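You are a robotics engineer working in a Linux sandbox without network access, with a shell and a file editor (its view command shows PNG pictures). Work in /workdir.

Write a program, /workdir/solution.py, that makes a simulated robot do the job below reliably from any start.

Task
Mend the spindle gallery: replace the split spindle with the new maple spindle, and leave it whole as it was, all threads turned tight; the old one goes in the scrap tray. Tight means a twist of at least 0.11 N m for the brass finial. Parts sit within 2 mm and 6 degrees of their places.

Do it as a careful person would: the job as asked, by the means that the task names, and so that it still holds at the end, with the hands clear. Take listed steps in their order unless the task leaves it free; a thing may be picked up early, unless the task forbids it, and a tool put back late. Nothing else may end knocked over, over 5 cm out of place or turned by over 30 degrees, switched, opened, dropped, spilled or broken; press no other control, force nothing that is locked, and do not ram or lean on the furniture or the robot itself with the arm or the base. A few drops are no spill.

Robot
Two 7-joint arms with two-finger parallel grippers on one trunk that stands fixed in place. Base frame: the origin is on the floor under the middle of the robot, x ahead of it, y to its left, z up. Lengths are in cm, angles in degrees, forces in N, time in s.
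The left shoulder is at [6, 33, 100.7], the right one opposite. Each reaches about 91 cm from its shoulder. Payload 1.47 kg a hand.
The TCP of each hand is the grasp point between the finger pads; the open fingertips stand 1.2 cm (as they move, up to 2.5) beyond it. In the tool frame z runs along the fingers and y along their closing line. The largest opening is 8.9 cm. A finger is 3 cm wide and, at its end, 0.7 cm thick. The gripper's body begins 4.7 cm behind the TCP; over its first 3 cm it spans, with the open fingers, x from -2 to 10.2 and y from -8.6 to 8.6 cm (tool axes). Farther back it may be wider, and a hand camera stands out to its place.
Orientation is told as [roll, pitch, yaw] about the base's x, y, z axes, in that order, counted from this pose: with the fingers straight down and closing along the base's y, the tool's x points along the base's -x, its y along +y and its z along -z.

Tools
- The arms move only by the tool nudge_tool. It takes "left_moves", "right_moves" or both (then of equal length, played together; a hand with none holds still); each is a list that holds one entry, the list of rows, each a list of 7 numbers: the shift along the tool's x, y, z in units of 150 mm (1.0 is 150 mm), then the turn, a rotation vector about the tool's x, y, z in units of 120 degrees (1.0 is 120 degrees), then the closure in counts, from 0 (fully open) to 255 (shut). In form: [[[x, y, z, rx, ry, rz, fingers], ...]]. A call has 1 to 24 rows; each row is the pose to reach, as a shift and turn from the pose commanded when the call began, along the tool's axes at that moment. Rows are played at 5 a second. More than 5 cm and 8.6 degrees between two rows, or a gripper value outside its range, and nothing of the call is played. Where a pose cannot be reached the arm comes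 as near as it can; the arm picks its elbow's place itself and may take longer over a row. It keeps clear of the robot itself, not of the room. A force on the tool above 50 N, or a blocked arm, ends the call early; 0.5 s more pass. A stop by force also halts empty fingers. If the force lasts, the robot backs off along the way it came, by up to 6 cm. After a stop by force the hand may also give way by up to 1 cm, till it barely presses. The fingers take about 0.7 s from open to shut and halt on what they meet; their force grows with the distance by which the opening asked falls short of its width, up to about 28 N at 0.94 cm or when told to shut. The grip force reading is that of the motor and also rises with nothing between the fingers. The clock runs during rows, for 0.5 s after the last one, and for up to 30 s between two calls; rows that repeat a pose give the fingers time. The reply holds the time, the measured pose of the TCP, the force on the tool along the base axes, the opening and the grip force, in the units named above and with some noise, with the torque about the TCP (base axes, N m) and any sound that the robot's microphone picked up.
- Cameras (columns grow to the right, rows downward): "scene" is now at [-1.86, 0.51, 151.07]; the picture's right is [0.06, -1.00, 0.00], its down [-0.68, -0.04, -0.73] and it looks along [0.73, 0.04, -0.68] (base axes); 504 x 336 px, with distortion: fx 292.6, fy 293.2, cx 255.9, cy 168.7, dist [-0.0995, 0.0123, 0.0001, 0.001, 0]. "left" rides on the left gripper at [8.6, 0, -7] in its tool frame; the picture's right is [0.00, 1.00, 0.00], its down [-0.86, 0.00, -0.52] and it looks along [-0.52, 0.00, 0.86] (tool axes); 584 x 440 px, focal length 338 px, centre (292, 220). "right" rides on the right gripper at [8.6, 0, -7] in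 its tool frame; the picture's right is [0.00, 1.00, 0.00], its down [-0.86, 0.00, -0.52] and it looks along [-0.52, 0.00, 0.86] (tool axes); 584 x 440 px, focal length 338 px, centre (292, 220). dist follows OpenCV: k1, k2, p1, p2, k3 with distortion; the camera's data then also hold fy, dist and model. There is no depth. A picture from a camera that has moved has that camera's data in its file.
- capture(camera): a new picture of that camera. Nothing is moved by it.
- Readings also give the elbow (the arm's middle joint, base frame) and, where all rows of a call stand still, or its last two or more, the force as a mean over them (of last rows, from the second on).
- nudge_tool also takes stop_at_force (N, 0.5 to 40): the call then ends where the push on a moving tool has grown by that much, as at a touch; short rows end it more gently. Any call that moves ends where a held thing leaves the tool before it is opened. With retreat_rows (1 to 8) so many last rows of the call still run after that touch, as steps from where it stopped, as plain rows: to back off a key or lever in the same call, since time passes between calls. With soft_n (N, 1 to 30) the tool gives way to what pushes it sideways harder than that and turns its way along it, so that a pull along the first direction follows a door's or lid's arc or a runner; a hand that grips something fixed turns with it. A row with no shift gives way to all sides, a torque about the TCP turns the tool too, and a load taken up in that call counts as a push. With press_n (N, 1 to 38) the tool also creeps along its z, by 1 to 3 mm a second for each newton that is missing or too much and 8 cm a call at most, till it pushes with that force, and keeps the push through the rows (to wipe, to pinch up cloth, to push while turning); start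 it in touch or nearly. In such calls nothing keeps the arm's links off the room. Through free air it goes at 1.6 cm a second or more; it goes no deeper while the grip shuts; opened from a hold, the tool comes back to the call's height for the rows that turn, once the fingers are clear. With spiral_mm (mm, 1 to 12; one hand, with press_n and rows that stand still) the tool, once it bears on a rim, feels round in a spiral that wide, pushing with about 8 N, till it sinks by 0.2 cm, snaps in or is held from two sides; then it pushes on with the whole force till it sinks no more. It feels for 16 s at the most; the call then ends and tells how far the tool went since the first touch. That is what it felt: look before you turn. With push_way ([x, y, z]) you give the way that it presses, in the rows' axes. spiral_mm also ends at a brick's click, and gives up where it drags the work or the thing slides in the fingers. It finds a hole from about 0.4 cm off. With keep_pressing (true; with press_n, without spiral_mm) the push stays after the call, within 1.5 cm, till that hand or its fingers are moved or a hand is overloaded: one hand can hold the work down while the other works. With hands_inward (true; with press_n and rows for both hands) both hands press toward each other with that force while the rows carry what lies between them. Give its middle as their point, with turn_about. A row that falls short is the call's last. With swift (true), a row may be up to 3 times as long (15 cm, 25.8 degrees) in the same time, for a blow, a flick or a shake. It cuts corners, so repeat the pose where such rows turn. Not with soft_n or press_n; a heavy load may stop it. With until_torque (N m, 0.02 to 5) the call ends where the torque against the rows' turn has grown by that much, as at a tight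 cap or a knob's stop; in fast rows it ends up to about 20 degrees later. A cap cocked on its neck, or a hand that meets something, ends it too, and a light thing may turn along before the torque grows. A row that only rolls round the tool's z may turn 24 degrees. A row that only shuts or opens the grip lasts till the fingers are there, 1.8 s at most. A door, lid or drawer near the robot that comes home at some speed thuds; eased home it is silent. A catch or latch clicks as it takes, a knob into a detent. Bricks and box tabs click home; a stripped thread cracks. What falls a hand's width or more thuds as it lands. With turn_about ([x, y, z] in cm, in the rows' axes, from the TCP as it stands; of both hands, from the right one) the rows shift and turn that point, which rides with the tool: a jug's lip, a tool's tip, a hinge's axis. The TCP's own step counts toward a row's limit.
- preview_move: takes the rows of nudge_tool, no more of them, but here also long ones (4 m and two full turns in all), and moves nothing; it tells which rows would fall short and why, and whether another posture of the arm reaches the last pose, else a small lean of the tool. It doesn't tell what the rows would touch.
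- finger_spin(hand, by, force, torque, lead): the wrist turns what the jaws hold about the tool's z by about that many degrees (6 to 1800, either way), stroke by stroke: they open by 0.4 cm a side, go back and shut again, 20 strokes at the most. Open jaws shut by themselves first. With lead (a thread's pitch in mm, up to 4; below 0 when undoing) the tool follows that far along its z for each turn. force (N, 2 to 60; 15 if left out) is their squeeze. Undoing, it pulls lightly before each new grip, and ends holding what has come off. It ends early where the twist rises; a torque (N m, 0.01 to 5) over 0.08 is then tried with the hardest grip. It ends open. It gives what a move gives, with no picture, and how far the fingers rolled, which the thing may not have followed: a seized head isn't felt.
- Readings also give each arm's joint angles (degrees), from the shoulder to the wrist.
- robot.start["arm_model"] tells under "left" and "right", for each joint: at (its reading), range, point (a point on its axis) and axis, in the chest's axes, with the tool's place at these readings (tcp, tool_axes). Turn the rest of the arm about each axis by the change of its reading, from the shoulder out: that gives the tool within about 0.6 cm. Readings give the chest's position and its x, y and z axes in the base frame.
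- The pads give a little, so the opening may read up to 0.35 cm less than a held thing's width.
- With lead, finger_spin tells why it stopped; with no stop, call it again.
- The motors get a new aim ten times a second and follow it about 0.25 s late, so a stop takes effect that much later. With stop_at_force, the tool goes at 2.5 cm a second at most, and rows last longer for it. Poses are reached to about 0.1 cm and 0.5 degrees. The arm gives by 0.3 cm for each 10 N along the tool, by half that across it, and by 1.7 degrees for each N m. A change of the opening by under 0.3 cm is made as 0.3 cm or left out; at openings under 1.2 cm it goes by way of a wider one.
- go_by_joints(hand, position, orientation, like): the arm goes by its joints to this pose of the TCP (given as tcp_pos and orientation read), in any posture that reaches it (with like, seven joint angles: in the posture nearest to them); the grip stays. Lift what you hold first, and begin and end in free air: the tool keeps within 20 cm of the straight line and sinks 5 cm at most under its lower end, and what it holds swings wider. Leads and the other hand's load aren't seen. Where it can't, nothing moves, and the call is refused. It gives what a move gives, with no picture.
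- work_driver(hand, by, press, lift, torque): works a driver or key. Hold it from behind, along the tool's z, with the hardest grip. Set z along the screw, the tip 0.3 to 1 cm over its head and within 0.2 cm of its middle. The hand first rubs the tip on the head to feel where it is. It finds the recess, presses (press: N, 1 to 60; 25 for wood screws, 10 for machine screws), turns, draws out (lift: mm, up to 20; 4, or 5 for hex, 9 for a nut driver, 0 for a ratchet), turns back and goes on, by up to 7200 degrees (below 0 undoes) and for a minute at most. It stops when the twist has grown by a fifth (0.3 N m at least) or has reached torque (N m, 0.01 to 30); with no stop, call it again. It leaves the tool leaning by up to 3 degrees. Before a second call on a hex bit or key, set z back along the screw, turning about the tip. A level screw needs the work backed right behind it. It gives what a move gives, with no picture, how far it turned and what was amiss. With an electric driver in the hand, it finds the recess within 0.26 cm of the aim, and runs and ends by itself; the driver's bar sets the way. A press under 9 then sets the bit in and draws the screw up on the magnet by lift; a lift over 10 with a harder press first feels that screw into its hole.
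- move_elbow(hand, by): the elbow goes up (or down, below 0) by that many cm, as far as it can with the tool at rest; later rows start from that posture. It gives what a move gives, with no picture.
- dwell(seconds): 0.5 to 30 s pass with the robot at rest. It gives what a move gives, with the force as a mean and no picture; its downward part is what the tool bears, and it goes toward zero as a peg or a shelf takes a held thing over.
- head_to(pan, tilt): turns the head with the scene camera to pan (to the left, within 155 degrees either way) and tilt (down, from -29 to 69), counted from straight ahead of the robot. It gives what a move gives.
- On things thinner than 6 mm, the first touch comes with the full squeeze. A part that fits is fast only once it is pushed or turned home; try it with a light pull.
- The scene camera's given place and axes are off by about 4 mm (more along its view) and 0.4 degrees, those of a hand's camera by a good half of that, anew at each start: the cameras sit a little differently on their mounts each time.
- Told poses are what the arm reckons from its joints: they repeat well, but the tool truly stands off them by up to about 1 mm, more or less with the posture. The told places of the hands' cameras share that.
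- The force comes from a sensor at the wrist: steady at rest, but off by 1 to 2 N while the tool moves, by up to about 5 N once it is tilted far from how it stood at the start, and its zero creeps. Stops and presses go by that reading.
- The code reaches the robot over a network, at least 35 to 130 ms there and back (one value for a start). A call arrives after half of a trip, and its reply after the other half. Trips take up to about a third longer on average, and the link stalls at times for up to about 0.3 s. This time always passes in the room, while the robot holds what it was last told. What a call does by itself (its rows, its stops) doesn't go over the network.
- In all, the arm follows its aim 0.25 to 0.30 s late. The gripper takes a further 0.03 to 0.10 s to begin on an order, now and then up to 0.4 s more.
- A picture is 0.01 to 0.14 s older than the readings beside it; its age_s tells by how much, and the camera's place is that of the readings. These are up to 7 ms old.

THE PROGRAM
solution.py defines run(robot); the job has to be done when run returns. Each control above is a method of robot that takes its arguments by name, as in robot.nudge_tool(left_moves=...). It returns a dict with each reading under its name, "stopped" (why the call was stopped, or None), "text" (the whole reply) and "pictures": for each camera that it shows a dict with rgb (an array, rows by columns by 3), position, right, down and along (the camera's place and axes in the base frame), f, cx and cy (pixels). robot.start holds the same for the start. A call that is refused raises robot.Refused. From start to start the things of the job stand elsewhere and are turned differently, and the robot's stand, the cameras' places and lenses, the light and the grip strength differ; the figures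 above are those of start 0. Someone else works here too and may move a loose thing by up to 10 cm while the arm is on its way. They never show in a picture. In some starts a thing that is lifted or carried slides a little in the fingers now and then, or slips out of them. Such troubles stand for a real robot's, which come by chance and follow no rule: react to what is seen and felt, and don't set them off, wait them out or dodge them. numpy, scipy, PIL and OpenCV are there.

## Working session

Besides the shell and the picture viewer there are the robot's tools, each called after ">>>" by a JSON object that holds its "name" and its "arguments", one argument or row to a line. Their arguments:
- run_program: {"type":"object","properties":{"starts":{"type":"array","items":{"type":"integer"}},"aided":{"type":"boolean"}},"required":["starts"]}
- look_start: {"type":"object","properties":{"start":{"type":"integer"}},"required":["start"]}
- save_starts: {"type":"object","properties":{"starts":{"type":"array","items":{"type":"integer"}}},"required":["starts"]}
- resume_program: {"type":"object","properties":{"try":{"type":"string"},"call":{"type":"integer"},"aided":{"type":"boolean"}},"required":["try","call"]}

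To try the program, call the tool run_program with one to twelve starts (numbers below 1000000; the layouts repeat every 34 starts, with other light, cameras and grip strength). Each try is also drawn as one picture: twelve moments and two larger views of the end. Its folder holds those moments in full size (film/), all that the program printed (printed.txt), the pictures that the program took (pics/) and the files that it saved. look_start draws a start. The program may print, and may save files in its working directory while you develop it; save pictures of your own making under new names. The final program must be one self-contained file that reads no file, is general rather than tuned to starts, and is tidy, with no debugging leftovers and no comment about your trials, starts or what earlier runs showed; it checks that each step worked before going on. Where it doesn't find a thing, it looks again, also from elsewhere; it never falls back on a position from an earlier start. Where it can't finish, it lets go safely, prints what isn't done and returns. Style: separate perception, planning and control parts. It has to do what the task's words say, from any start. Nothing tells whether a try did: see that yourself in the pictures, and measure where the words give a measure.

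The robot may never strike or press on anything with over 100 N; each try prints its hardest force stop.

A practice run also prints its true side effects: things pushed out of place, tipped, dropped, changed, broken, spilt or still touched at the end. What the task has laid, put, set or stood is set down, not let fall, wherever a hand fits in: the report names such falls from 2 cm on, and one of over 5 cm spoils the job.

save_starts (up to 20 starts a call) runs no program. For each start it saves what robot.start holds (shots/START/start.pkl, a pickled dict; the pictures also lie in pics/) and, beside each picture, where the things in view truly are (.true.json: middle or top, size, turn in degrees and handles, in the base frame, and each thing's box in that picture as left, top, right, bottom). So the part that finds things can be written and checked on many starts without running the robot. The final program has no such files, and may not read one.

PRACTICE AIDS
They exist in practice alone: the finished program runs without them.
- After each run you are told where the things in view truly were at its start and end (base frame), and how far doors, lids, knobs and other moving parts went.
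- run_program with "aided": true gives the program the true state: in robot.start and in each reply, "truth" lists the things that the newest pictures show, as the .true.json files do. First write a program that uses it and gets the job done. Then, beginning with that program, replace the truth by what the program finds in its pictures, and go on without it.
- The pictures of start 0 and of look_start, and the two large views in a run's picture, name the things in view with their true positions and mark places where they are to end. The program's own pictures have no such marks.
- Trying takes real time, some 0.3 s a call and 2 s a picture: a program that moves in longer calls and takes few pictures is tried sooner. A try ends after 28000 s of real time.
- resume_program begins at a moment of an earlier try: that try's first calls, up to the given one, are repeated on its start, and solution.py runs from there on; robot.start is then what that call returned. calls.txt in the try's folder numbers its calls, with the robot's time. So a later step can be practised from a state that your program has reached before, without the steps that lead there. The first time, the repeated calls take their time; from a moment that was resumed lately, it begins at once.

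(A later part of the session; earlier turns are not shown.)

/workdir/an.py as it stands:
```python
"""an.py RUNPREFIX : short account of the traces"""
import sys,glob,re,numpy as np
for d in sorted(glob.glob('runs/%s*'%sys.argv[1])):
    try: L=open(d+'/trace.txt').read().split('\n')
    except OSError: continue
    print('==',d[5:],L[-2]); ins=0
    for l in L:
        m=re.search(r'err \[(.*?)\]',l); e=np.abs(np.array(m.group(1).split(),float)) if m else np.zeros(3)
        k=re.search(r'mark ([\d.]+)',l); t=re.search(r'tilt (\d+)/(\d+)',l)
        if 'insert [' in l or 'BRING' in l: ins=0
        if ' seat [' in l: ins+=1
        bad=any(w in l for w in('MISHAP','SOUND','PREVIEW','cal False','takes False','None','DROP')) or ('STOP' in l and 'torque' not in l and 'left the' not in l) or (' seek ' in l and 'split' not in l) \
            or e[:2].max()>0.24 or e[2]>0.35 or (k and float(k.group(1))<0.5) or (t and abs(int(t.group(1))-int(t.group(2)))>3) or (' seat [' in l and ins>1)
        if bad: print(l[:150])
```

>>> {"name": "run_program", "arguments": {
  "starts": [1,102,103,104,105,106,107,108,109,110],
  "aided": true
}}

```text
start 1: the program ran to its end; ended at 1071 s after 746 calls; force stops 0; side effects: none; picture: runs/029_start1/film.png
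truly, at the start (base frame, cm): maple spindle middle [65.0, 4.5, 86.1], turned -90.0 degrees; new maple spindle middle [62.0, 19.5, 85.1], turned -90.0 degrees; maple spindle middle [65.0, -4.0, 86.1], turned -90.0 degrees; maple spindle middle [65.0, -8.2, 86.1], turned -90.0 degrees; maple spindle middle [65.0, -12.5, 86.1], turned -90.0 degrees; gallery rail middle [65.0, -4.0, 90.3], turned -90.0 degrees; brass finial middle [65.0, 8.8, 92.7], turned -90.0 degrees; brass finial middle [65.0, -16.8, 92.7], turned -90.0 degrees; split spindle middle [65.0, 0.3, 86.1], turned -90.0 degrees; scrap tray top [62.0, -28.5, 80.4], turned -90.0 degrees
truly, at the end (base frame, cm): maple spindle middle [65.0, 4.4, 86.1], turned -90.0 degrees; new maple spindle middle [65.0, 0.2, 86.1], turned -90.0 degrees; maple spindle middle [65.0, -4.1, 86.1], turned -90.0 degrees; maple spindle middle [65.0, -8.3, 86.1], turned -90.0 degrees; maple spindle middle [65.0, -12.6, 86.1], turned -89.0 degrees; gallery rail middle [65.1, -4.0, 90.3], turned -90.0 degrees; brass finial middle [65.0, 8.7, 92.7], turned -151.0 degrees; brass finial middle [65.0, -16.9, 92.7], turned -121.0 degrees; split spindle middle [62.3, -28.7, 81.1], turned -91.0 degrees; scrap tray top [62.0, -28.5, 80.4], turned -90.0 degrees; scrap tray middle [62.0, -28.5, 81.2], turned -90.0 degrees; lid middle [80.5, -30.5, 99.3], turned -110.0 degrees
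The gallery is mended, its finials are tight and the split spindle lies in the tray.

start 102: the program ran to its end; ended at 1286 s after 865 calls; force stops 0; side effects: none; picture: runs/029_start102/film.png
truly, at the start (base frame, cm): maple spindle middle [70.0, 19.5, 86.1], turned -90.0 degrees; new maple spindle middle [67.0, 34.5, 85.1], turned -90.0 degrees; maple spindle middle [70.0, 11.0, 86.1], turned -90.0 degrees; maple spindle middle [70.0, 6.7, 86.1], turned -90.0 degrees; maple spindle middle [70.0, 2.5, 86.1], turned -90.0 degrees; gallery rail middle [70.0, 11.0, 90.3], turned -90.0 degrees; brass finial middle [70.0, 23.8, 92.7], turned -90.0 degrees; brass finial middle [70.0, -1.8, 92.7], turned -90.0 degrees; split spindle middle [70.0, 15.2, 86.1], turned -90.0 degrees; scrap tray top [67.0, -13.5, 80.4], turned -90.0 degrees; scrap tray middle [67.0, -13.5, 81.2], turned -90.0 degrees
truly, at the end (base frame, cm): maple spindle middle [69.9, 19.6, 86.1], turned -89.0 degrees; new maple spindle middle [69.9, 15.3, 86.1], turned -90.0 degrees; maple spindle middle [69.9, 11.1, 86.1], turned -90.0 degrees; maple spindle middle [69.9, 6.8, 86.1], turned -90.0 degrees; maple spindle middle [69.9, 2.5, 86.1], turned -90.0 degrees; gallery rail middle [69.8, 11.1, 90.3], turned -90.0 degrees; brass finial middle [69.9, 23.9, 92.7], turned -121.0 degrees; brass finial middle [69.9, -1.7, 92.7], turned -64.0 degrees; split spindle middle [67.4, -13.5, 81.1], turned -90.0 degrees; scrap tray top [67.0, -13.5, 80.4], turned -90.0 degrees
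The gallery is mended, its finials are tight and the split spindle lies in the tray.

start 103: the program ran to its end; ended at 1472 s after 1232 calls; force stops 0; side effects: none; picture: runs/029_start103/film.png
truly, at the start (base frame, cm): maple spindle middle [65.0, 4.5, 86.1], turned -90.0 degrees; new maple spindle middle [62.0, 19.5, 85.1], turned -90.0 degrees; maple spindle middle [65.0, -4.0, 86.1], turned -90.0 degrees; maple spindle middle [65.0, -8.3, 86.1], turned -90.0 degrees; maple spindle middle [65.0, -12.5, 86.1], turned -90.0 degrees; gallery rail middle [65.0, -4.0, 90.3], turned -90.0 degrees; brass finial middle [65.0, 8.8, 92.7], turned -90.0 degrees; brass finial middle [65.0, -16.8, 92.7], turned -90.0 degrees; split spindle middle [65.0, 0.2, 86.1], turned -90.0 degrees; scrap tray top [62.0, -28.5, 80.4], turned -90.0 degrees; gallery base middle [65.0, -4.0, 86.3], turned -90.0 degrees; scrap tray middle [62.0, -28.5, 81.2], turned -90.0 degrees
truly, at the end (base frame, cm): maple spindle middle [65.0, 4.4, 86.1], turned -91.0 degrees; new maple spindle middle [65.0, 0.1, 86.1], turned -91.0 degrees; maple spindle middle [64.9, -4.1, 86.1], turned -91.0 degrees; maple spindle middle [64.9, -8.3, 86.1], turned -91.0 degrees; maple spindle middle [64.9, -12.6, 86.1], turned -91.0 degrees; gallery rail middle [64.9, -4.1, 90.3], turned -90.0 degrees; brass finial middle [65.0, 8.7, 92.7], turned 0.0 degrees; brass finial middle [64.9, -16.9, 92.7], turned 170.0 degrees; split spindle middle [62.2, -28.7, 81.1], turned -90.0 degrees; scrap tray top [62.0, -28.5, 80.4], turned -90.0 degrees; scrap tray middle [62.0, -28.5, 81.2], turned -90.0 degrees; lid middle [80.5, -30.5, 99.3], turned -110.0 degrees
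With the left finial: stopped in row 9 (left hand): the held thing left the tool. Trying again.
With the rail: stopped in row 5 (left hand): the held thing left the tool. Trying again.
The gallery is mended, its finials are tight and the split spindle lies in the tray.

start 104: the program ran to its end; ended at 1077 s after 793 calls; force stops 0; side effects: none; picture: runs/029_start104/film.png
truly, at the start (base frame, cm): maple spindle middle [55.0, 19.5, 86.1], turned -90.0 degrees; new maple spindle middle [52.0, 34.5, 85.1], turned -90.0 degrees; maple spindle middle [55.0, 11.0, 86.1], turned -90.0 degrees; maple spindle middle [55.0, 6.8, 86.1], turned -90.0 degrees; maple spindle middle [55.0, 2.5, 86.1], turned -90.0 degrees; gallery rail middle [55.0, 11.0, 90.3], turned -90.0 degrees; brass finial middle [55.0, 23.8, 92.7], turned -90.0 degrees; brass finial middle [55.0, -1.8, 92.7], turned -90.0 degrees; split spindle middle [55.0, 15.3, 86.1], turned -90.0 degrees; scrap tray top [52.0, -13.5, 80.4], turned -90.0 degrees; lid middle [70.5, -15.5, 99.3], turned -110.0 degrees; scrap tray middle [52.0, -13.5, 81.2], turned -90.0 degrees; gallery base middle [55.0, 11.0, 86.3], turned -90.0 degrees
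truly, at the end (base frame, cm): maple spindle middle [55.1, 19.5, 86.1], turned -90.0 degrees; new maple spindle middle [55.1, 15.3, 86.1], turned -90.0 degrees; maple spindle middle [55.1, 11.0, 86.1], turned -90.0 degrees; maple spindle middle [55.0, 6.8, 86.1], turned -89.0 degrees; maple spindle middle [55.0, 2.5, 86.1], turned -89.0 degrees; gallery rail middle [55.1, 11.0, 90.3], turned -90.0 degrees; brass finial middle [55.1, 23.8, 92.7], turned -133.0 degrees; brass finial middle [55.0, -1.8, 92.7], turned -120.0 degrees; split spindle middle [52.0, -14.6, 81.1], turned -91.0 degrees; scrap tray top [52.0, -13.5, 80.4], turned -90.0 degrees; lid middle [70.5, -15.5, 99.3], turned -110.0 degrees; scrap tray middle [52.0, -13.5, 81.2], turned -90.0 degrees; dyed maple slat middle [71.0, 65.5, 82.8], turned -90.0 degrees
The gallery is mended, its finials are tight and the split spindle lies in the tray.

start 105: the program ran to its end; ended at 977 s after 732 calls; force stops 0; side effects: none; picture: runs/029_start105/film.png
truly, at the start (base frame, cm): maple spindle middle [65.0, 9.5, 86.1], turned -90.0 degrees; new maple spindle middle [62.0, 24.5, 85.1], turned -90.0 degrees; maple spindle middle [65.0, 1.0, 86.1], turned -90.0 degrees; maple spindle middle [65.0, -3.3, 86.1], turned -90.0 degrees; maple spindle middle [65.0, -7.5, 86.1], turned -90.0 degrees; gallery rail middle [65.0, 1.0, 90.3], turned -90.0 degrees; brass finial middle [65.0, 13.8, 92.7], turned -90.0 degrees; brass finial middle [65.0, -11.8, 92.7], turned -90.0 degrees; split spindle middle [65.0, 5.2, 86.1], turned -90.0 degrees; scrap tray top [62.0, -23.5, 80.4], turned -90.0 degrees; end rail middle [60.5, 83.5, 87.4], turned 90.0 degrees; scrap tray middle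 [62.0, -23.5, 81.2], turned -90.0 degrees
truly, at the end (base frame, cm): maple spindle middle [65.0, 9.4, 86.1], turned -90.0 degrees; new maple spindle middle [65.0, 5.2, 86.1], turned -90.0 degrees; maple spindle middle [65.0, 0.9, 86.1], turned -90.0 degrees; maple spindle middle [64.9, -3.3, 86.1], turned -90.0 degrees; maple spindle middle [64.9, -7.6, 86.1], turned -90.0 degrees; gallery rail middle [64.9, 1.0, 90.3], turned -90.0 degrees; brass finial middle [65.0, 13.7, 92.7], turned -117.0 degrees; brass finial middle [64.9, -11.9, 92.7], turned -118.0 degrees; split spindle middle [62.3, -23.5, 81.1], turned -91.0 degrees; scrap tray top [62.0, -23.5, 80.4], turned -90.0 degrees; scrap tray middle [62.0, -23.5, 81.2], turned -90.0 degrees; lid middle [80.5, -25.5, 99.3], turned -110.0 degrees
The gallery is mended, its finials are tight and the split spindle lies in the tray.

start 106: the program ran to its end; ended at 1250 s after 820 calls; force stops 0; side effects: none; picture: runs/029_start106/film.png
truly, at the start (base frame, cm): maple spindle middle [65.0, 19.5, 86.1], turned -90.0 degrees; new maple spindle middle [62.0, 34.5, 85.1], turned -90.0 degrees; maple spindle middle [65.0, 11.0, 86.1], turned -90.0 degrees; maple spindle middle [65.0, 6.7, 86.1], turned -90.0 degrees; maple spindle middle [65.0, 2.5, 86.1], turned -90.0 degrees; gallery rail middle [65.0, 11.0, 90.3], turned -90.0 degrees; brass finial middle [65.0, 23.8, 92.7], turned -90.0 degrees; brass finial middle [65.0, -1.8, 92.7], turned -90.0 degrees; split spindle middle [65.0, 15.2, 86.1], turned -90.0 degrees; scrap tray top [62.0, -13.5, 80.4], turned -90.0 degrees; gallery base middle [65.0, 11.0, 86.3], turned -90.0 degrees; scrap tray middle [62.0, -13.5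, 81.2], turned -90.0 degrees; lid middle [80.5, -15.5, 99.3], turned -110.0 degrees
truly, at the end (base frame, cm): maple spindle middle [65.1, 19.4, 86.1], turned -90.0 degrees; new maple spindle middle [65.1, 15.2, 86.1], turned -90.0 degrees; maple spindle middle [65.1, 10.9, 86.1], turned -92.0 degrees; maple spindle middle [65.1, 6.6, 86.1], turned -90.0 degrees; maple spindle middle [65.1, 2.4, 86.1], turned -90.0 degrees; gallery rail middle [65.1, 10.9, 90.3], turned -90.0 degrees; brass finial middle [65.1, 23.7, 92.7], turned -117.0 degrees; brass finial middle [65.1, -1.9, 92.7], turned -1.0 degrees; split spindle middle [62.1, -14.4, 81.1], turned 91.0 degrees; scrap tray top [62.0, -13.5, 80.4], turned -90.0 degrees
The gallery is mended, its finials are tight and the split spindle lies in the tray.

start 107: the program ran to its end; ended at 314 s after 187 calls; force stops 0; side effects: none; picture: runs/029_start107/film.png
truly, at the start (base frame, cm): maple spindle middle [70.0, 24.5, 86.1], turned -90.0 degrees; new maple spindle middle [67.0, 39.5, 85.1], turned -90.0 degrees; maple spindle middle [70.0, 16.0, 86.1], turned -90.0 degrees; maple spindle middle [70.0, 11.7, 86.1], turned -90.0 degrees; maple spindle middle [70.0, 7.5, 86.1], turned -90.0 degrees; gallery rail middle [70.0, 16.0, 90.3], turned -90.0 degrees; brass finial middle [70.0, 28.8, 92.7], turned -90.0 degrees; brass finial middle [70.0, 3.2, 92.7], turned -90.0 degrees; split spindle middle [70.0, 20.2, 86.1], turned -90.0 degrees; scrap tray top [67.0, -8.5, 80.4], turned -90.0 degrees
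truly, at the end (base frame, cm): maple spindle middle [69.9, 24.4, 86.1], turned -90.0 degrees; new maple spindle middle [67.0, 39.5, 85.1], turned -90.0 degrees; maple spindle middle [69.9, 15.9, 86.1], turned -90.0 degrees; maple spindle middle [69.9, 11.6, 86.1], turned -90.0 degrees; maple spindle middle [69.9, 7.4, 86.1], turned -90.0 degrees; gallery rail middle [69.9, 15.9, 90.3], turned -90.0 degrees; brass finial middle [69.9, 28.7, 92.7], turned -90.0 degrees; brass finial middle [69.9, 3.1, 93.3], turned -1.0 degrees; split spindle middle [69.9, 20.1, 86.1], turned -90.0 degrees; scrap tray top [67.0, -8.5, 80.4], turned -90.0 degrees
Stopped: there is no place for the right finial. Not done: take off the finials and the rail; lay the split spindle in the tray; set in the new spindle; put the rail back; screw both finials on tight; check the whole.

start 108: the program ran to its end; ended at 1038 s after 757 calls; force stops 0; side effects: none; picture: runs/029_start108/film.png
truly, at the start (base frame, cm): maple spindle middle [60.0, 14.5, 86.1], turned -90.0 degrees; new maple spindle middle [57.0, 29.5, 85.1], turned -90.0 degrees; maple spindle middle [60.0, 6.0, 86.1], turned -90.0 degrees; maple spindle middle [60.0, 1.7, 86.1], turned -90.0 degrees; maple spindle middle [60.0, -2.5, 86.1], turned -90.0 degrees; gallery rail middle [60.0, 6.0, 90.3], turned -90.0 degrees; brass finial middle [60.0, 18.8, 92.7], turned -90.0 degrees; brass finial middle [60.0, -6.8, 92.7], turned -90.0 degrees; split spindle middle [60.0, 10.2, 86.1], turned -90.0 degrees; scrap tray top [57.0, -18.5, 80.4], turned -90.0 degrees; scrap tray middle [57.0, -18.5, 81.2], turned -90.0 degrees; end rail middle [55.5, 88.5, 87.4], turned 90.0 degrees; lid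 middle [75.5, -20.5, 99.3], turned -110.0 degrees; end rail middle [61.3, 88.5, 87.4], turned -90.0 degrees
truly, at the end (base frame, cm): maple spindle middle [60.1, 14.4, 86.1], turned -90.0 degrees; new maple spindle middle [60.1, 10.2, 86.1], turned -90.0 degrees; maple spindle middle [60.1, 5.9, 86.1], turned -90.0 degrees; maple spindle middle [60.1, 1.7, 86.1], turned -90.0 degrees; maple spindle middle [60.1, -2.6, 86.1], turned -90.0 degrees; gallery rail middle [60.1, 5.9, 90.3], turned -90.0 degrees; brass finial middle [60.1, 18.7, 92.7], turned -133.0 degrees; brass finial middle [60.0, -6.9, 92.7], turned -117.0 degrees; split spindle middle [57.3, -18.7, 81.1], turned -89.0 degrees; scrap tray top [57.0, -18.5, 80.4], turned -90.0 degrees; scrap tray middle [57.0, -18.5, 81.2], turned -90.0 degrees; lid middle [75.5, -20.5, 99.3], turned -110.0 degrees
The gallery is mended, its finials are tight and the split spindle lies in the tray.

start 109: the program ran to its end; ended at 998 s after 748 calls; force stops 0; side effects: none; picture: runs/029_start109/film.png
truly, at the start (base frame, cm): maple spindle middle [60.0, 9.5, 86.1], turned -90.0 degrees; new maple spindle middle [57.0, 24.5, 85.1], turned -90.0 degrees; maple spindle middle [60.0, 1.0, 86.1], turned -90.0 degrees; maple spindle middle [60.0, -3.3, 86.1], turned -90.0 degrees; maple spindle middle [60.0, -7.5, 86.1], turned -90.0 degrees; gallery rail middle [60.0, 1.0, 90.3], turned -90.0 degrees; brass finial middle [60.0, 13.8, 92.7], turned -90.0 degrees; brass finial middle [60.0, -11.8, 92.7], turned -90.0 degrees; split spindle middle [60.0, 5.2, 86.1], turned -90.0 degrees; scrap tray top [57.0, -23.5, 80.4], turned -90.0 degrees; end rail middle [55.5, 83.5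, 87.4], turned 90.0 degrees; end rail middle [61.3, 83.5, 87.4], turned -90.0 degrees; scrap tray middle [57.0, -23.5, 81.2], turned -90.0 degrees; lid middle [75.5, -25.5, 99.3], turned -110.0 degrees
truly, at the end (base frame, cm): maple spindle middle [59.9, 9.4, 86.1], turned -90.0 degrees; new maple spindle middle [59.9, 5.2, 86.1], turned -90.0 degrees; maple spindle middle [59.9, 0.9, 86.1], turned -90.0 degrees; maple spindle middle [59.9, -3.4, 86.1], turned -90.0 degrees; maple spindle middle [59.9, -7.6, 86.1], turned -90.0 degrees; gallery rail middle [59.8, 0.9, 90.3], turned -90.0 degrees; brass finial middle [59.9, 13.7, 92.7], turned -118.0 degrees; brass finial middle [59.9, -11.9, 92.7], turned -118.0 degrees; split spindle middle [57.1, -23.2, 81.1], turned 91.0 degrees; scrap tray top [57.0, -23.5, 80.4], turned -90.0 degrees; scrap tray middle [57.0, -23.5, 81.2], turned -90.0 degrees; lid middle [75.5, -25.5, 99.3], turned -110.0 degrees; honey dye bottle middle [75.5, -25.5, 89.9], turned -110.0 degrees; dyed maple slat middle [76.0, 55.5, 82.8], turned -90.0 degrees
The gallery is mended, its finials are tight and the split spindle lies in the tray.

start 110: the program ran to its end; ended at 1052 s after 820 calls; force stops 0; side effects: none; picture: runs/029_start110/film.png
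truly, at the start (base frame, cm): maple spindle middle [65.0, 14.5, 86.1], turned -90.0 degrees; new maple spindle middle [62.0, 29.5, 85.1], turned -90.0 degrees; maple spindle middle [65.0, 6.0, 86.1], turned -90.0 degrees; maple spindle middle [65.0, 1.7, 86.1], turned -90.0 degrees; maple spindle middle [65.0, -2.5, 86.1], turned -90.0 degrees; gallery rail middle [65.0, 6.0, 90.3], turned -90.0 degrees; brass finial middle [65.0, 18.8, 92.7], turned -90.0 degrees; brass finial middle [65.0, -6.8, 92.7], turned -90.0 degrees; split spindle middle [65.0, 10.2, 86.1], turned -90.0 degrees; scrap tray top [62.0, -18.5, 80.4], turned -90.0 degrees; gallery base middle [65.0, 6.0, 86.3], turned -90.0 degrees; scrap tray middle [62.0, -18.5, 81.2], turned -90.0 degrees
truly, at the end (base frame, cm): maple spindle middle [65.1, 14.4, 86.1], turned -91.0 degrees; new maple spindle middle [65.1, 10.1, 86.1], turned -89.0 degrees; maple spindle middle [65.1, 5.9, 86.1], turned -91.0 degrees; maple spindle middle [65.1, 1.7, 86.1], turned -90.0 degrees; maple spindle middle [65.1, -2.6, 86.1], turned -89.0 degrees; gallery rail middle [65.1, 5.9, 90.3], turned -90.0 degrees; brass finial middle [65.1, 18.7, 92.7], turned -130.0 degrees; brass finial middle [65.0, -6.9, 92.7], turned -117.0 degrees; split spindle middle [62.2, -18.7, 81.1], turned -91.0 degrees; scrap tray top [62.0, -18.5, 80.4], turned -90.0 degrees; scrap tray middle [62.0, -18.5, 81.2], turned -90.0 degrees
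The gallery is mended, its finials are tight and the split spindle lies in the tray.
```

```bash
cd /workdir; python3 an.py 029 | cut -c1-140 | head -90; tail -22 runs/029_start107/trace.txt | cut -c1-150
```

```text
== 029_start1  746 1071 cpu 16
== 029_start102  865 1286 cpu 20
 691  967   hold right finial [0.   0.03 0.03] err [ 0.02  0.21 -0.39] tilt 1/0
 696  976   hold right finial [ 0.03 -0.02  0.06] err [-0.05 -0.03 -0.37] tilt 1/1
== 029_start103 1232 1472 cpu 28
 179  281 SOUND heard: thud
 179  281 MISHAP left finial stopped in row 9 (left hand): the held thing left the tool [55.89 19.2  96.03] y273 l-1.1 0.0
 190  293   seek left finial 14 [57.   18.8  81.04] err [-0.08  0.21 -0.06] tilt 90/90
 195  310   match left finial mark 0.75 moved [-0.05  0.05 -0.  ] err [-0.13  0.26 -0.06] tilt 90/90
 198  313   match left finial mark 0.76 moved [ 0.05 -0.01 -0.  ] err [-0.08  0.25 -0.06] tilt 90/90
 208  321   hold left finial [-0.06 -0.17  0.15] err [-0.02  0.34 -0.18] tilt 91/90
 407  524   match new spindle mark 0.71 moved [ 0.    0.09 -0.  ] err [-0.13  0.28 -0.12] tilt 0/0
 437  561 MISHAP rail stopped in row 5 (left hand): the held thing left the tool [53.03 -0.22 93.54] y90 l25.1 0.0
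 448  572   seek rail 14 [53.61  1.34 80.58] err [-0.09  0.14 -0.12] tilt 0/0
 511  639   seat [64.79 -3.72 90.19] base [64.79 -3.72 79.89] 89.80
 553  676   seat [64.81 -3.72 90.19] base [64.81 -3.72 79.89] 89.80
 688  809   thread takes False
 696  816   seat [64.8   9.13 92.49] base [64.76 -3.69 79.89] 89.83
 867 1056   thread takes False
 875 1063   seat [ 64.69 -16.71  92.49] base [64.67 -3.91 79.89] 90.08
 916 1102   thread takes False
 924 1110   seat [ 64.7  -16.74  92.49] base [64.69 -3.94 79.89] 90.04
 955 1140   thread takes False
 963 1147   seat [ 64.7  -16.76  92.49] base [64.69 -3.96 79.89] 90.04
1000 1183   thread takes False
1008 1190   seat [ 64.7  -16.74  92.49] base [64.68 -3.94 79.89] 90.08
1040 1222   thread takes False
1048 1229   seat [ 64.69 -16.76  92.49] base [64.69 -3.96 79.89] 90.03
1081 1261   thread takes False
1089 1269   seat [ 64.69 -16.74  92.49] base [64.68 -3.94 79.89] 90.06
1120 1299   thread takes False
1128 1306   seat [ 64.7  -16.75  92.49] base [64.69 -3.95 79.89] 90.04
== 029_start104  793 1077 cpu 17
 543  682   thread takes False
 551  690   seat [55.18 23.84 92.52] base [55.18 11.02 79.92] 90.00
== 029_start105  732  977 cpu 15
== 029_start106  820 1250 cpu 16
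 424  631   match rail mark 0.87 moved [ 0.01 -0.08  0.  ] err [ 0.07 -0.28  0.02] tilt 0/0
 429  636   match rail mark 0.88 moved [-0.03  0.02  0.01] err [ 0.04 -0.25  0.03] tilt 0/0
 444  649   hold rail [ 0.07 -0.03 -0.05] err [ 0.07 -0.26  0.07] tilt 1/0
== 029_start107  187  314 cpu 6
== 029_start108  757 1038 cpu 16
== 029_start109  748  998 cpu 19
  19   27   cal False [0. 0. 0. 0. 0. 0.] [58.76  1.75 80.  ] 90.11
== 029_start110  820 1052 cpu 17
 178  274   hold left finial [ 0.08  0.1  -0.02] err [ 0.15  0.26 -0.01] tilt 1/0
 271  374   hold split spindle [-0.05 -0.07 -0.03] err [ 0.02  0.29 -0.09] tilt 62/62
 298  398   seek split spindle 14 [ 62.42 -18.32  81.  ] err [ 0.22  0.38 -0.1 ] tilt 90/90
 321  422   hold new spindle [ 0.05  0.06 -0.03] err [0.06 0.3  0.04] tilt 0/0
 375  474   match new spindle mark 0.70 moved [ 0.03 -0.05  0.  ] err [ 0.13  0.25 -0.04] tilt 0/0
 380  482   match new spindle mark 0.74 moved [ 0.15 -0.06  0.  ] err [ 0.25  0.23 -0.04] tilt 0/0
 407  514   hold rail [ 0.   -0.02 -0.1 ] err [0.12 0.25 0.05] tilt 0/0
 474  576   match rail mark 0.65 moved [-0.   -0.03  0.  ] err [ 0.19  0.29 -0.04] tilt 0/0
 480  587   match left finial mark 0.80 moved [0.01 0.04 0.  ] err [0.07 0.26 0.06] tilt 0/0
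 484  591   match left finial mark 0.77 moved [ 0.01 -0.01  0.01] err [0.08 0.25 0.07] tilt 0/0
 653  828   thread takes False
 661  836   seat [64.95 -6.73 92.55] base [65.13  6.05 79.95] 89.39
 696  869   thread takes False
 704  877   hold right finial [-0.02  0.05 -0.01] err [ 0.25 -0.09 -0.27] tilt 0/1
 704  877   seat [64.95 -6.73 92.55] base [65.15  6.04 79.95] 89.40
   5    9   pic 0 survey/spot_gallery/views
   9   14   pic 1 survey/study/look_at
  13   19   pic 2 <module>/survey/study
  16   23   pic 3 <module>/survey/study
  19   27   pic 4 <module>/survey/study
  19   27   cal True [-0.11  0.17 -0.01  0.06 -0.12  0.02] [70.07 15.86 80.1 ] 89.89
  26   40   pic 5 survey/study/look_at
  30   46   pic 6 <module>/survey/study
  33   49   pic 7 <module>/survey/study
  36   53   pic 8 <module>/survey/study
  36   53   cal True [-0.18  0.09  0.23  0.02 -0.04  0.05] [69.98 15.92 79.91] 89.88
  36   53 BRING right finial parking seated
  44   68   pic 9 bring/unscrew/approach/aim
 161  287   pic 10 take_apart/bring/put/check_hold
 161  287   hold right finial [ 0.17  0.08 -0.4 ] err [ 0.06 -0.11  0.07] tilt 0/0
 168  292   pic 11 stand_down/put/check_hold
 168  292   hold right finial [0.01 0.08 0.03] err [ 0.14 -0.06  0.11] tilt 0/0
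 182  304   let go [70.03  3.07 93.37] lost
 187  314 cpu 6
```

```bash
cd /workdir && grep -h " cal " runs/029_start*/trace.txt | cut -c10-; grep -A42 "BRING right finial Seat" runs/029_start103/trace.txt | grep -v " pic " | cut -c1-130;  grep -A22 "BRING left finial Seat" runs/029_start104/trace.txt | grep -v " pic " | cut -c1-130; grep -A32 "BRING right finial Seat" runs/029_start110/trace.txt | grep -v " pic " | cut -c1-130
```

```text
   cal True [ 0.34 -0.    0.2   0.19 -0.03  0.18] [65.19 -4.01 79.95] 89.98
   cal True [ 0.14  0.07 -0.03 -0.01 -0.29 -0.19] [65.   -4.05 79.95] 89.99
   cal True [ 0.12  0.03 -0.    0.2  -0.04  0.01] [69.88 11.04 79.97] 89.70
   cal True [ 0.01  0.03 -0.14  0.25  0.01 -0.  ] [69.93 11.04 79.9 ] 90.06
   cal True [-0.03 -0.03 -0.04 -0.12 -0.17 -0.17] [64.83 -3.91 79.95] 89.72
   cal True [ 0.06  0.03  0.11 -0.15  0.27 -0.02] [64.96 -3.96 79.89] 90.07
   cal True [ 0.06 -0.17 -0.19  0.26  0.16  0.07] [55.09 10.98 79.89] 90.04
   cal True [ 0.01 -0.    0.26 -0.15  0.03  0.15] [54.91 11.01 79.92] 90.20
   cal True [ 0.11 -0.28  0.17  0.09  0.15  0.11] [64.87  0.89 79.91] 89.86
   cal True [-0.13 -0.06  0.52 -0.01  0.11 -0.12] [64.9   0.99 79.88] 90.06
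   cal True [ 0.18 -0.37 -0.41 -0.06 -0.04  0.03] [65.1  10.91 80.07] 89.99
   cal True [ 0.02 -0.    0.34  0.03 -0.2   0.1 ] [64.96 11.02 79.94] 90.01
   cal True [-0.11  0.17 -0.01  0.06 -0.12  0.02] [70.07 15.86 80.1 ] 89.89
   cal True [-0.18  0.09  0.23  0.02 -0.04  0.05] [69.98 15.92 79.91] 89.88
   cal True [-0.15  0.17  0.3   0.26  0.08 -0.  ] [59.99  5.9  79.9 ] 89.82
   cal True [-0.14  0.02  0.41  0.07  0.04 -0.07] [59.93  5.94 79.88] 90.09
   cal False [0. 0. 0. 0. 0. 0.] [58.76  1.75 80.  ] 90.11
   cal True [-0.12  0.23 -0.1  -0.07 -0.2  -0.02] [59.93  0.92 79.98] 89.79
   cal True [-0.07  0.27  0.14  0.01 -0.11 -0.09] [59.95  0.98 79.92] 90.03
   cal True [-0.09  0.12  0.06 -0.03 -0.12  0.07] [65.    6.22 80.04] 89.61
   cal True [-0.17 -0.02  0.48  0.14  0.08 -0.13] [65.12  5.98 79.95] 89.83
 807  981 BRING right finial Seat loose
 807  981 grasp right finial Seat ('right', '[ 53.51 -18.09  82.61] y90 l0.0', np.float64(4.2))
 815 1001   match right finial mark 0.78 moved [-0.01 -0.04  0.  ] err [-0.    0.07 -0.19] tilt 0/0
 820 1006   match right finial mark 0.77 moved [ 0.01  0.01 -0.  ] err [ 0.01  0.08 -0.19] tilt 0/0
 829 1014   hold right finial [-0.04 -0.01  0.09] err [ 0.06  0.22 -0.25] tilt 0/0
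 829 1014 insert [ 64.72 -16.49  92.49] [ 64.69 -16.47  93.79] y315 l0.2
 834 1024   hold right finial [0.13 0.02 0.04] err [ 0.01 -0.09 -0.3 ] tilt 0/0
 834 1024   seat [ 64.72 -16.61  92.49] base [64.68 -3.77 79.89] 90.02
 860 1048       [ 0.    0.   -0.9   0.   -0.11 -0.06 -0.12  0.03 -0.09  0.  ]
 860 1048       [ 0.    0.   -1.1   0.   -0.24 -0.25  2.78  0.03 -0.08  0.  ]
 867 1056   thread takes False
 875 1063   hold right finial [ 0.03  0.03 -0.02] err [ 0.09 -0.03 -0.25] tilt 0/0
 875 1063   seat [ 64.69 -16.71  92.49] base [64.67 -3.91 79.89] 90.08
 909 1094       [ 0.    0.   -0.5   0.   -0.15 -0.24  0.05  0.07 -0.09  0.  ]
 909 1094       [ 0.    0.   -0.8   0.   -0.2  -0.24  0.05  0.02 -0.08  0.  ]
 909 1094       [ 0.    0.   -1.1   0.   -1.34 -0.56  4.03  0.04  0.    0.  ]
 909 1094       [-0.05 -0.02 -1.1   0.    1.21 -0.21  3.45  0.01 -0.11  0.01]
 909 1094       [ 0.   -0.03 -1.1   0.    1.   -0.22  3.5   0.04 -0.11  0.01]
 916 1102   thread takes False
 924 1110   hold right finial [-0.02  0.01 -0.  ] err [ 0.03 -0.07 -0.22] tilt 0/0
 924 1110   seat [ 64.7  -16.74  92.49] base [64.69 -3.94 79.89] 90.04
 948 1132       [ 0.    0.   -0.9   0.    0.34 -0.01  0.83  0.01  0.01  0.01]
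 948 1132       [ 0.    0.   -1.    0.   -0.21 -0.18  3.12  0.    0.01  0.01]
 955 1140   thread takes False
 963 1147   hold right finial [-0.01  0.01 -0.02] err [ 0.   -0.01 -0.29] tilt 0/1
 963 1147   seat [ 64.7  -16.76  92.49] base [64.69 -3.96 79.89] 90.04
 993 1175       [ 0.    0.   -1.1   0.    0.07 -0.11  3.09  0.05 -0.01  0.01]
1000 1183   thread takes False
1008 1190   hold right finial [-0.01  0.02  0.01] err [ 0.01 -0.08 -0.31] tilt 0/0
1008 1190   seat [ 64.7  -16.74  92.49] base [64.68 -3.94 79.89] 90.08
1033 1214       [ 0.    0.   -0.1   0.    0.14  0.05  0.06 -0.04  0.08  0.  ]
1033 1214       [ 0.    0.   -0.6   0.    0.19  0.11 -0.06 -0.08  0.11  0.  ]
1033 1214       [ 0.    0.   -0.7   0.    0.24  0.08 -0.06 -0.04  0.09  0.  ]
1033 1214       [ 0.    0.   -0.9   0.    0.42  0.16  1.58 -0.06  0.03  0.  ]
1033 1214       [ 0.    0.   -1.    0.   -0.05  0.04  3.19 -0.06  0.05  0.  ]
 482  614 BRING left finial Seat loose
 482  614 grasp left finial Seat ('left', '[43.8  37.03 82.61] y270 l0.0', np.float64(4.2))
 488  626   match left finial mark 0.80 moved [-0.01  0.    0.  ] err [ 0.08 -0.07 -0.19] tilt 0/0
 492  630   match left finial mark 0.77 moved [-0.01 -0.03 -0.  ] err [ 0.07 -0.1  -0.19] tilt 0/0
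 501  638   hold left finial [-0.04  0.11 -0.04] err [ 0.12 -0.14 -0.29] tilt 1/0
 501  638 insert [55.16 23.7  92.52] [55.14 23.76 93.7 ] y285 l-0.9
 505  644   hold left finial [0.02 0.09 0.02] err [ 0.16 -0.1  -0.26] tilt 0/1
 505  644   seat [55.19 23.89 92.52] base [55.22 11.05 79.92] 90.08
 536  674       [ 0.    0.   -0.8   0.    0.66  0.03  0.18 -0.01  0.09 -0.01]
 536  674       [ 0.    0.   -1.2   0.    0.65  0.23  3.06 -0.01  0.04  0.01]
 543  682   thread takes False
 551  690   hold left finial [-0.01  0.07 -0.03] err [ 0.15 -0.08 -0.25] tilt 0/1
 551  690   seat [55.18 23.84 92.52] base [55.18 11.02 79.92] 90.00
 578  717       [ 0.    0.   -1.    0.    0.33  0.3   2.43 -0.04  0.   -0.01]
 578  717       [ 0.    0.   -1.1   0.   -0.78  0.56  5.28 -0.02  0.03 -0.01]
 582  723   thread takes True
 618  796 STOP stopped in row 10 (left hand): the torque grew by the amount asked; the commanded pose is 
 638  838 STOP stopped in row 2 (left hand): the torque grew by the amount asked; the commanded pose is n
 589  750 BRING right finial Seat loose
 589  750 grasp right finial Seat ('right', '[53.68 -8.01 82.62] y90 l0.0', np.float64(4.2))
 596  769   match right finial mark 0.81 moved [0.01 0.03 0.01] err [ 0.09  0.12 -0.17] tilt 0/0
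 602  775   match right finial mark 0.75 moved [-0.06  0.03  0.01] err [ 0.03  0.16 -0.16] tilt 0/0
 612  783   hold right finial [ 0.08 -0.04  0.01] err [ 0.1   0.13 -0.25] tilt 1/0
 612  783 insert [64.99 -6.43 92.55] [65.05 -6.47 93.78] y330 l-0.7
 617  793   hold right finial [-0.02  0.02  0.07] err [ 0.19 -0.16 -0.3 ] tilt 1/1
 617  793   seat [64.98 -6.63 92.55] base [65.14  6.23 79.95] 89.44
 646  820       [ 0.    0.   -1.2   0.   -0.02 -0.31  2.95  0.02 -0.01  0.  ]
 653  828   thread takes False
 661  836   hold right finial [ 0.01 -0.01 -0.04] err [ 0.19 -0.12 -0.23] tilt 0/1
 661  836   seat [64.95 -6.73 92.55] base [65.13  6.05 79.95] 89.39
 689  862       [ 0.    0.   -1.1   0.    0.41  0.17  2.35  0.03 -0.01  0.  ]
 689  862       [ 0.    0.   -1.2   0.   -0.39 -0.31  4.43  0.01  0.02 -0.01]
 696  869   thread takes False
 704  877   hold right finial [-0.02  0.05 -0.01] err [ 0.25 -0.09 -0.27] tilt 0/1
 704  877   seat [64.95 -6.73 92.55] base [65.15  6.04 79.95] 89.40
 740  910       [ 0.    0.   -0.7   0.   -0.15 -0.16 -0.1   0.08  0.02 -0.01]
 740  910       [ 0.    0.   -0.9   0.   -0.11 -0.18  0.    0.08  0.    0.  ]
 740  910       [ 0.    0.   -1.1   0.   -0.47 -1.09  2.3   0.04  0.03  0.  ]
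 740  910       [ 0.    0.   -1.2   0.    0.33 -2.77 -1.    0.    0.04  0.  ]
 740  910       [ 0.01 -0.05 -1.3   0.    0.01 -3.    0.41  0.    0.06 -0.01]
 740  910       [ 0.01 -0.1  -1.4   0.   -0.51 -3.27  1.79 -0.01  0.04  0.  ]
 740  910       [-0.   -0.15 -1.5   0.   -0.34 -2.02  3.48  0.    0.07 -0.01]
 740  910       [-0.01 -0.2  -1.5   0.    0.34 -0.62  3.31 -0.04  0.03 -0.02]
 747  918   thread takes True
 784  991 STOP stopped in row 10 (right hand): the torque grew by the amount asked; the commanded pose is
```

```bash
cd /workdir && sed -n 44,54p runs/029_start107/calls.txt | cut -c1-200; echo; sed -n 136,162p runs/029_start107/calls.txt | cut -c1-200
```

```text
44 68.6 s capture
45 69.6 s nudge_tool
46 71.9 s nudge_tool
47 73.0 s dwell
48 74.0 s nudge_tool
49 75.8 s nudge_tool
50 76.8 s nudge_tool
51 79.8 s nudge_tool
52 80.8 s nudge_tool
53 83.8 s nudge_tool
54 84.7 s nudge_tool

136 251.0 s nudge_tool
137 254.1 s nudge_tool
138 255.3 s nudge_tool
139 258.3 s nudge_tool
140 259.3 s nudge_tool
141 262.3 s nudge_tool
142 263.2 s nudge_tool
143 266.2 s nudge_tool
144 267.8 s nudge_tool
145 268.6 s nudge_tool
146 269.7 s dwell
147 270.4 s nudge_tool
148 272.2 s nudge_tool
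149 275.2 s nudge_tool
150 276.4 s nudge_tool
151 279.4 s nudge_tool
152 280.2 s nudge_tool
153 281.0 s nudge_tool
154 281.8 s nudge_tool
155 282.6 s nudge_tool
156 283.4 s nudge_tool
157 284.2 s nudge_tool
158 285.0 s nudge_tool
159 285.8 s nudge_tool
160 286.6 s nudge_tool
161 286.6 s capture
162 288.2 s dwell
```

```bash
cd /workdir && cat > solution.py <<'E'
import numpy as np
def run(robot):
    def show(r,t):
        print(t,r['time_s'],r['right_tcp_pos'],r['right_ft_force'],r['stopped'],[ (x['centre'],x['tilt']) for x in r.get('truth',[]) if 'finial' in x['name']])
    show(robot.start,'start')
    z=[0,0,0,0,0,0,255]
    r=robot.nudge_tool(right_moves=[[z,z]],press_n=4,spiral_mm=4)
    print(r['text'][:900]); show(r,'spiral'); show(robot.capture(camera='right'),'pic')
    r=robot.dwell(seconds=0.5); show(r,'dwell')
E
sed -n 855,862p runs/029_start103/calls.txt
```

```text
855 1043.3 s nudge_tool
856 1044.3 s dwell
857 1045.1 s nudge_tool
858 1046.1 s dwell
859 1046.9 s nudge_tool
860 1048.0 s dwell
861 1051.0 s nudge_tool
862 1051.8 s nudge_tool
```

>>> {"name": "resume_program", "arguments": {
  "try": "029_start103",
  "call": 860,
  "aided": true
}}

```text
start 103: the program crashed; ended at 1062 s after 2 calls; force stops 0; side effects: rail finial2 is still touched; picture: runs/030_start103/film.png
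truly, at the start (base frame, cm): maple spindle middle [65.0, 4.5, 86.1], turned -90.0 degrees; new maple spindle middle [62.0, 19.5, 85.1], turned -90.0 degrees; maple spindle middle [65.0, -4.0, 86.1], turned -90.0 degrees; maple spindle middle [65.0, -8.3, 86.1], turned -90.0 degrees; maple spindle middle [65.0, -12.5, 86.1], turned -90.0 degrees; gallery rail middle [65.0, -4.0, 90.3], turned -90.0 degrees; brass finial middle [65.0, 8.8, 92.7], turned -90.0 degrees; brass finial middle [65.0, -16.8, 92.7], turned -90.0 degrees; split spindle middle [65.0, 0.2, 86.1], turned -90.0 degrees; scrap tray top [62.0, -28.5, 80.4], turned -90.0 degrees; gallery base middle [65.0, -4.0, 86.3], turned -90.0 degrees; scrap tray middle [62.0, -28.5, 81.2], turned -90.0 degrees
truly, at the end (base frame, cm): maple spindle middle [64.9, 4.4, 86.1], turned -90.0 degrees; new maple spindle middle [64.9, 0.2, 86.1], turned -90.0 degrees; maple spindle middle [64.9, -4.1, 86.1], turned -90.0 degrees; maple spindle middle [64.9, -8.3, 86.1], turned -90.0 degrees; maple spindle middle [64.9, -12.6, 86.1], turned -90.0 degrees; gallery rail middle [64.8, -4.1, 90.3], turned -90.0 degrees; brass finial middle [64.9, 8.7, 92.7], turned 0.0 degrees; brass finial middle [64.9, -16.9, 93.4], turned -89.0 degrees; split spindle middle [62.2, -28.7, 81.1], turned -90.0 degrees; scrap tray top [62.0, -28.5, 80.4], turned -90.0 degrees; gallery base middle [64.9, -4.1, 86.3], turned -90.0 degrees; scrap tray middle [62.0, -28.5, 81.2], turned -90.0 degrees; raw test board middle [78.5, -12.5, 80.7], turned -88.0 degrees; lid middle [80.5, -30.5, 99.3], turned -110.0 degrees; honey dye bottle middle [80.5, -30.5, 89.9], turned -110.0 degrees; sanding block middle [78.5, 6.0, 81.5], turned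 -82.0 degrees
start 1048.0 [64.77, -16.67, 94.57] [-0.9, -0.4, 1.5] None [([64.9, 8.8, 92.7], 0), ([64.7, -16.6, 93.6], 0)]
time_s: 1061.6
left_tcp_pos: [41.6, 44.68, 110.06]
left_orientation: [0.2, 0.1, -161.0]
left_ft_force: [-0.5, -0.4, -0.3]
left_mean force: [-0.47, -0.34, -0.34]
left_wrist_torque: [0.05, -0.09, -0.04]
left_width: 4.37
left_gripper_force: 0.1
left_joint angles: [-88.8, -37.1, 49.0, 113.2, 27.3, 92.8, -25.8]
left_elbow: [9.59, 18.01, 126.19]
right_tcp_pos: [65.03, -17.05, 94.26]
right_orientation: [0.1, 0.7, -44.6]
right_ft_force: [0.6, -0.4, -0.1]
right_mean force: [-0.67, -0.19, 2.37]
right_wrist_torque: [-0.02, -0.15, -0.03]
right_width: 2.21
right_gripper_force: 27.8
right_joint angles: [16.9, 29.2, -2.6, 81.4, 2.0, 69.7, -121.5]
right_elbow: [24.09, -27.82, 123.71]
right joints allow a turn about the tool's z of: [320.0, -60.0]
the right tool went since the first touch: [0.24, -0.36, -0.31]
chest position: [0.0, -0.02, 100.69]
chest axes: [[1.0, 0.0, 0.0], [0.0, 1.0, 0.0], [0.0, 0.0, 
spiral 1061.6 [65.03, -17.05, 94.26] [0.6, -0.4, -0.1] stopped in row 2 (right hand): it sank and bears again, or is held from two sides; the commanded pose is now the measured one [([64.9, 8.7, 92.7], 0), ([64.9, -16.9, 93.4], 0)]
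Traceback (most recent call last):
  File "solution.py", line 8, in run
    print(r['text'][:900]); show(r,'spiral'); show(robot.capture(camera='right'),'pic')
                                              ~~~~^^^^^^^^^^^^^^^^^^^^^^^^^^^^^^^^^^^^^
  File "solution.py", line 4, in show
    print(t,r['time_s'],r['right_tcp_pos'],r['right_ft_force'],r['stopped'],[ (x['centre'],x['tilt']) for x in r.get('truth',[]) if 'finial' in x['name']])
            ~^^^^^^^^^^
KeyError: 'time_s'
```

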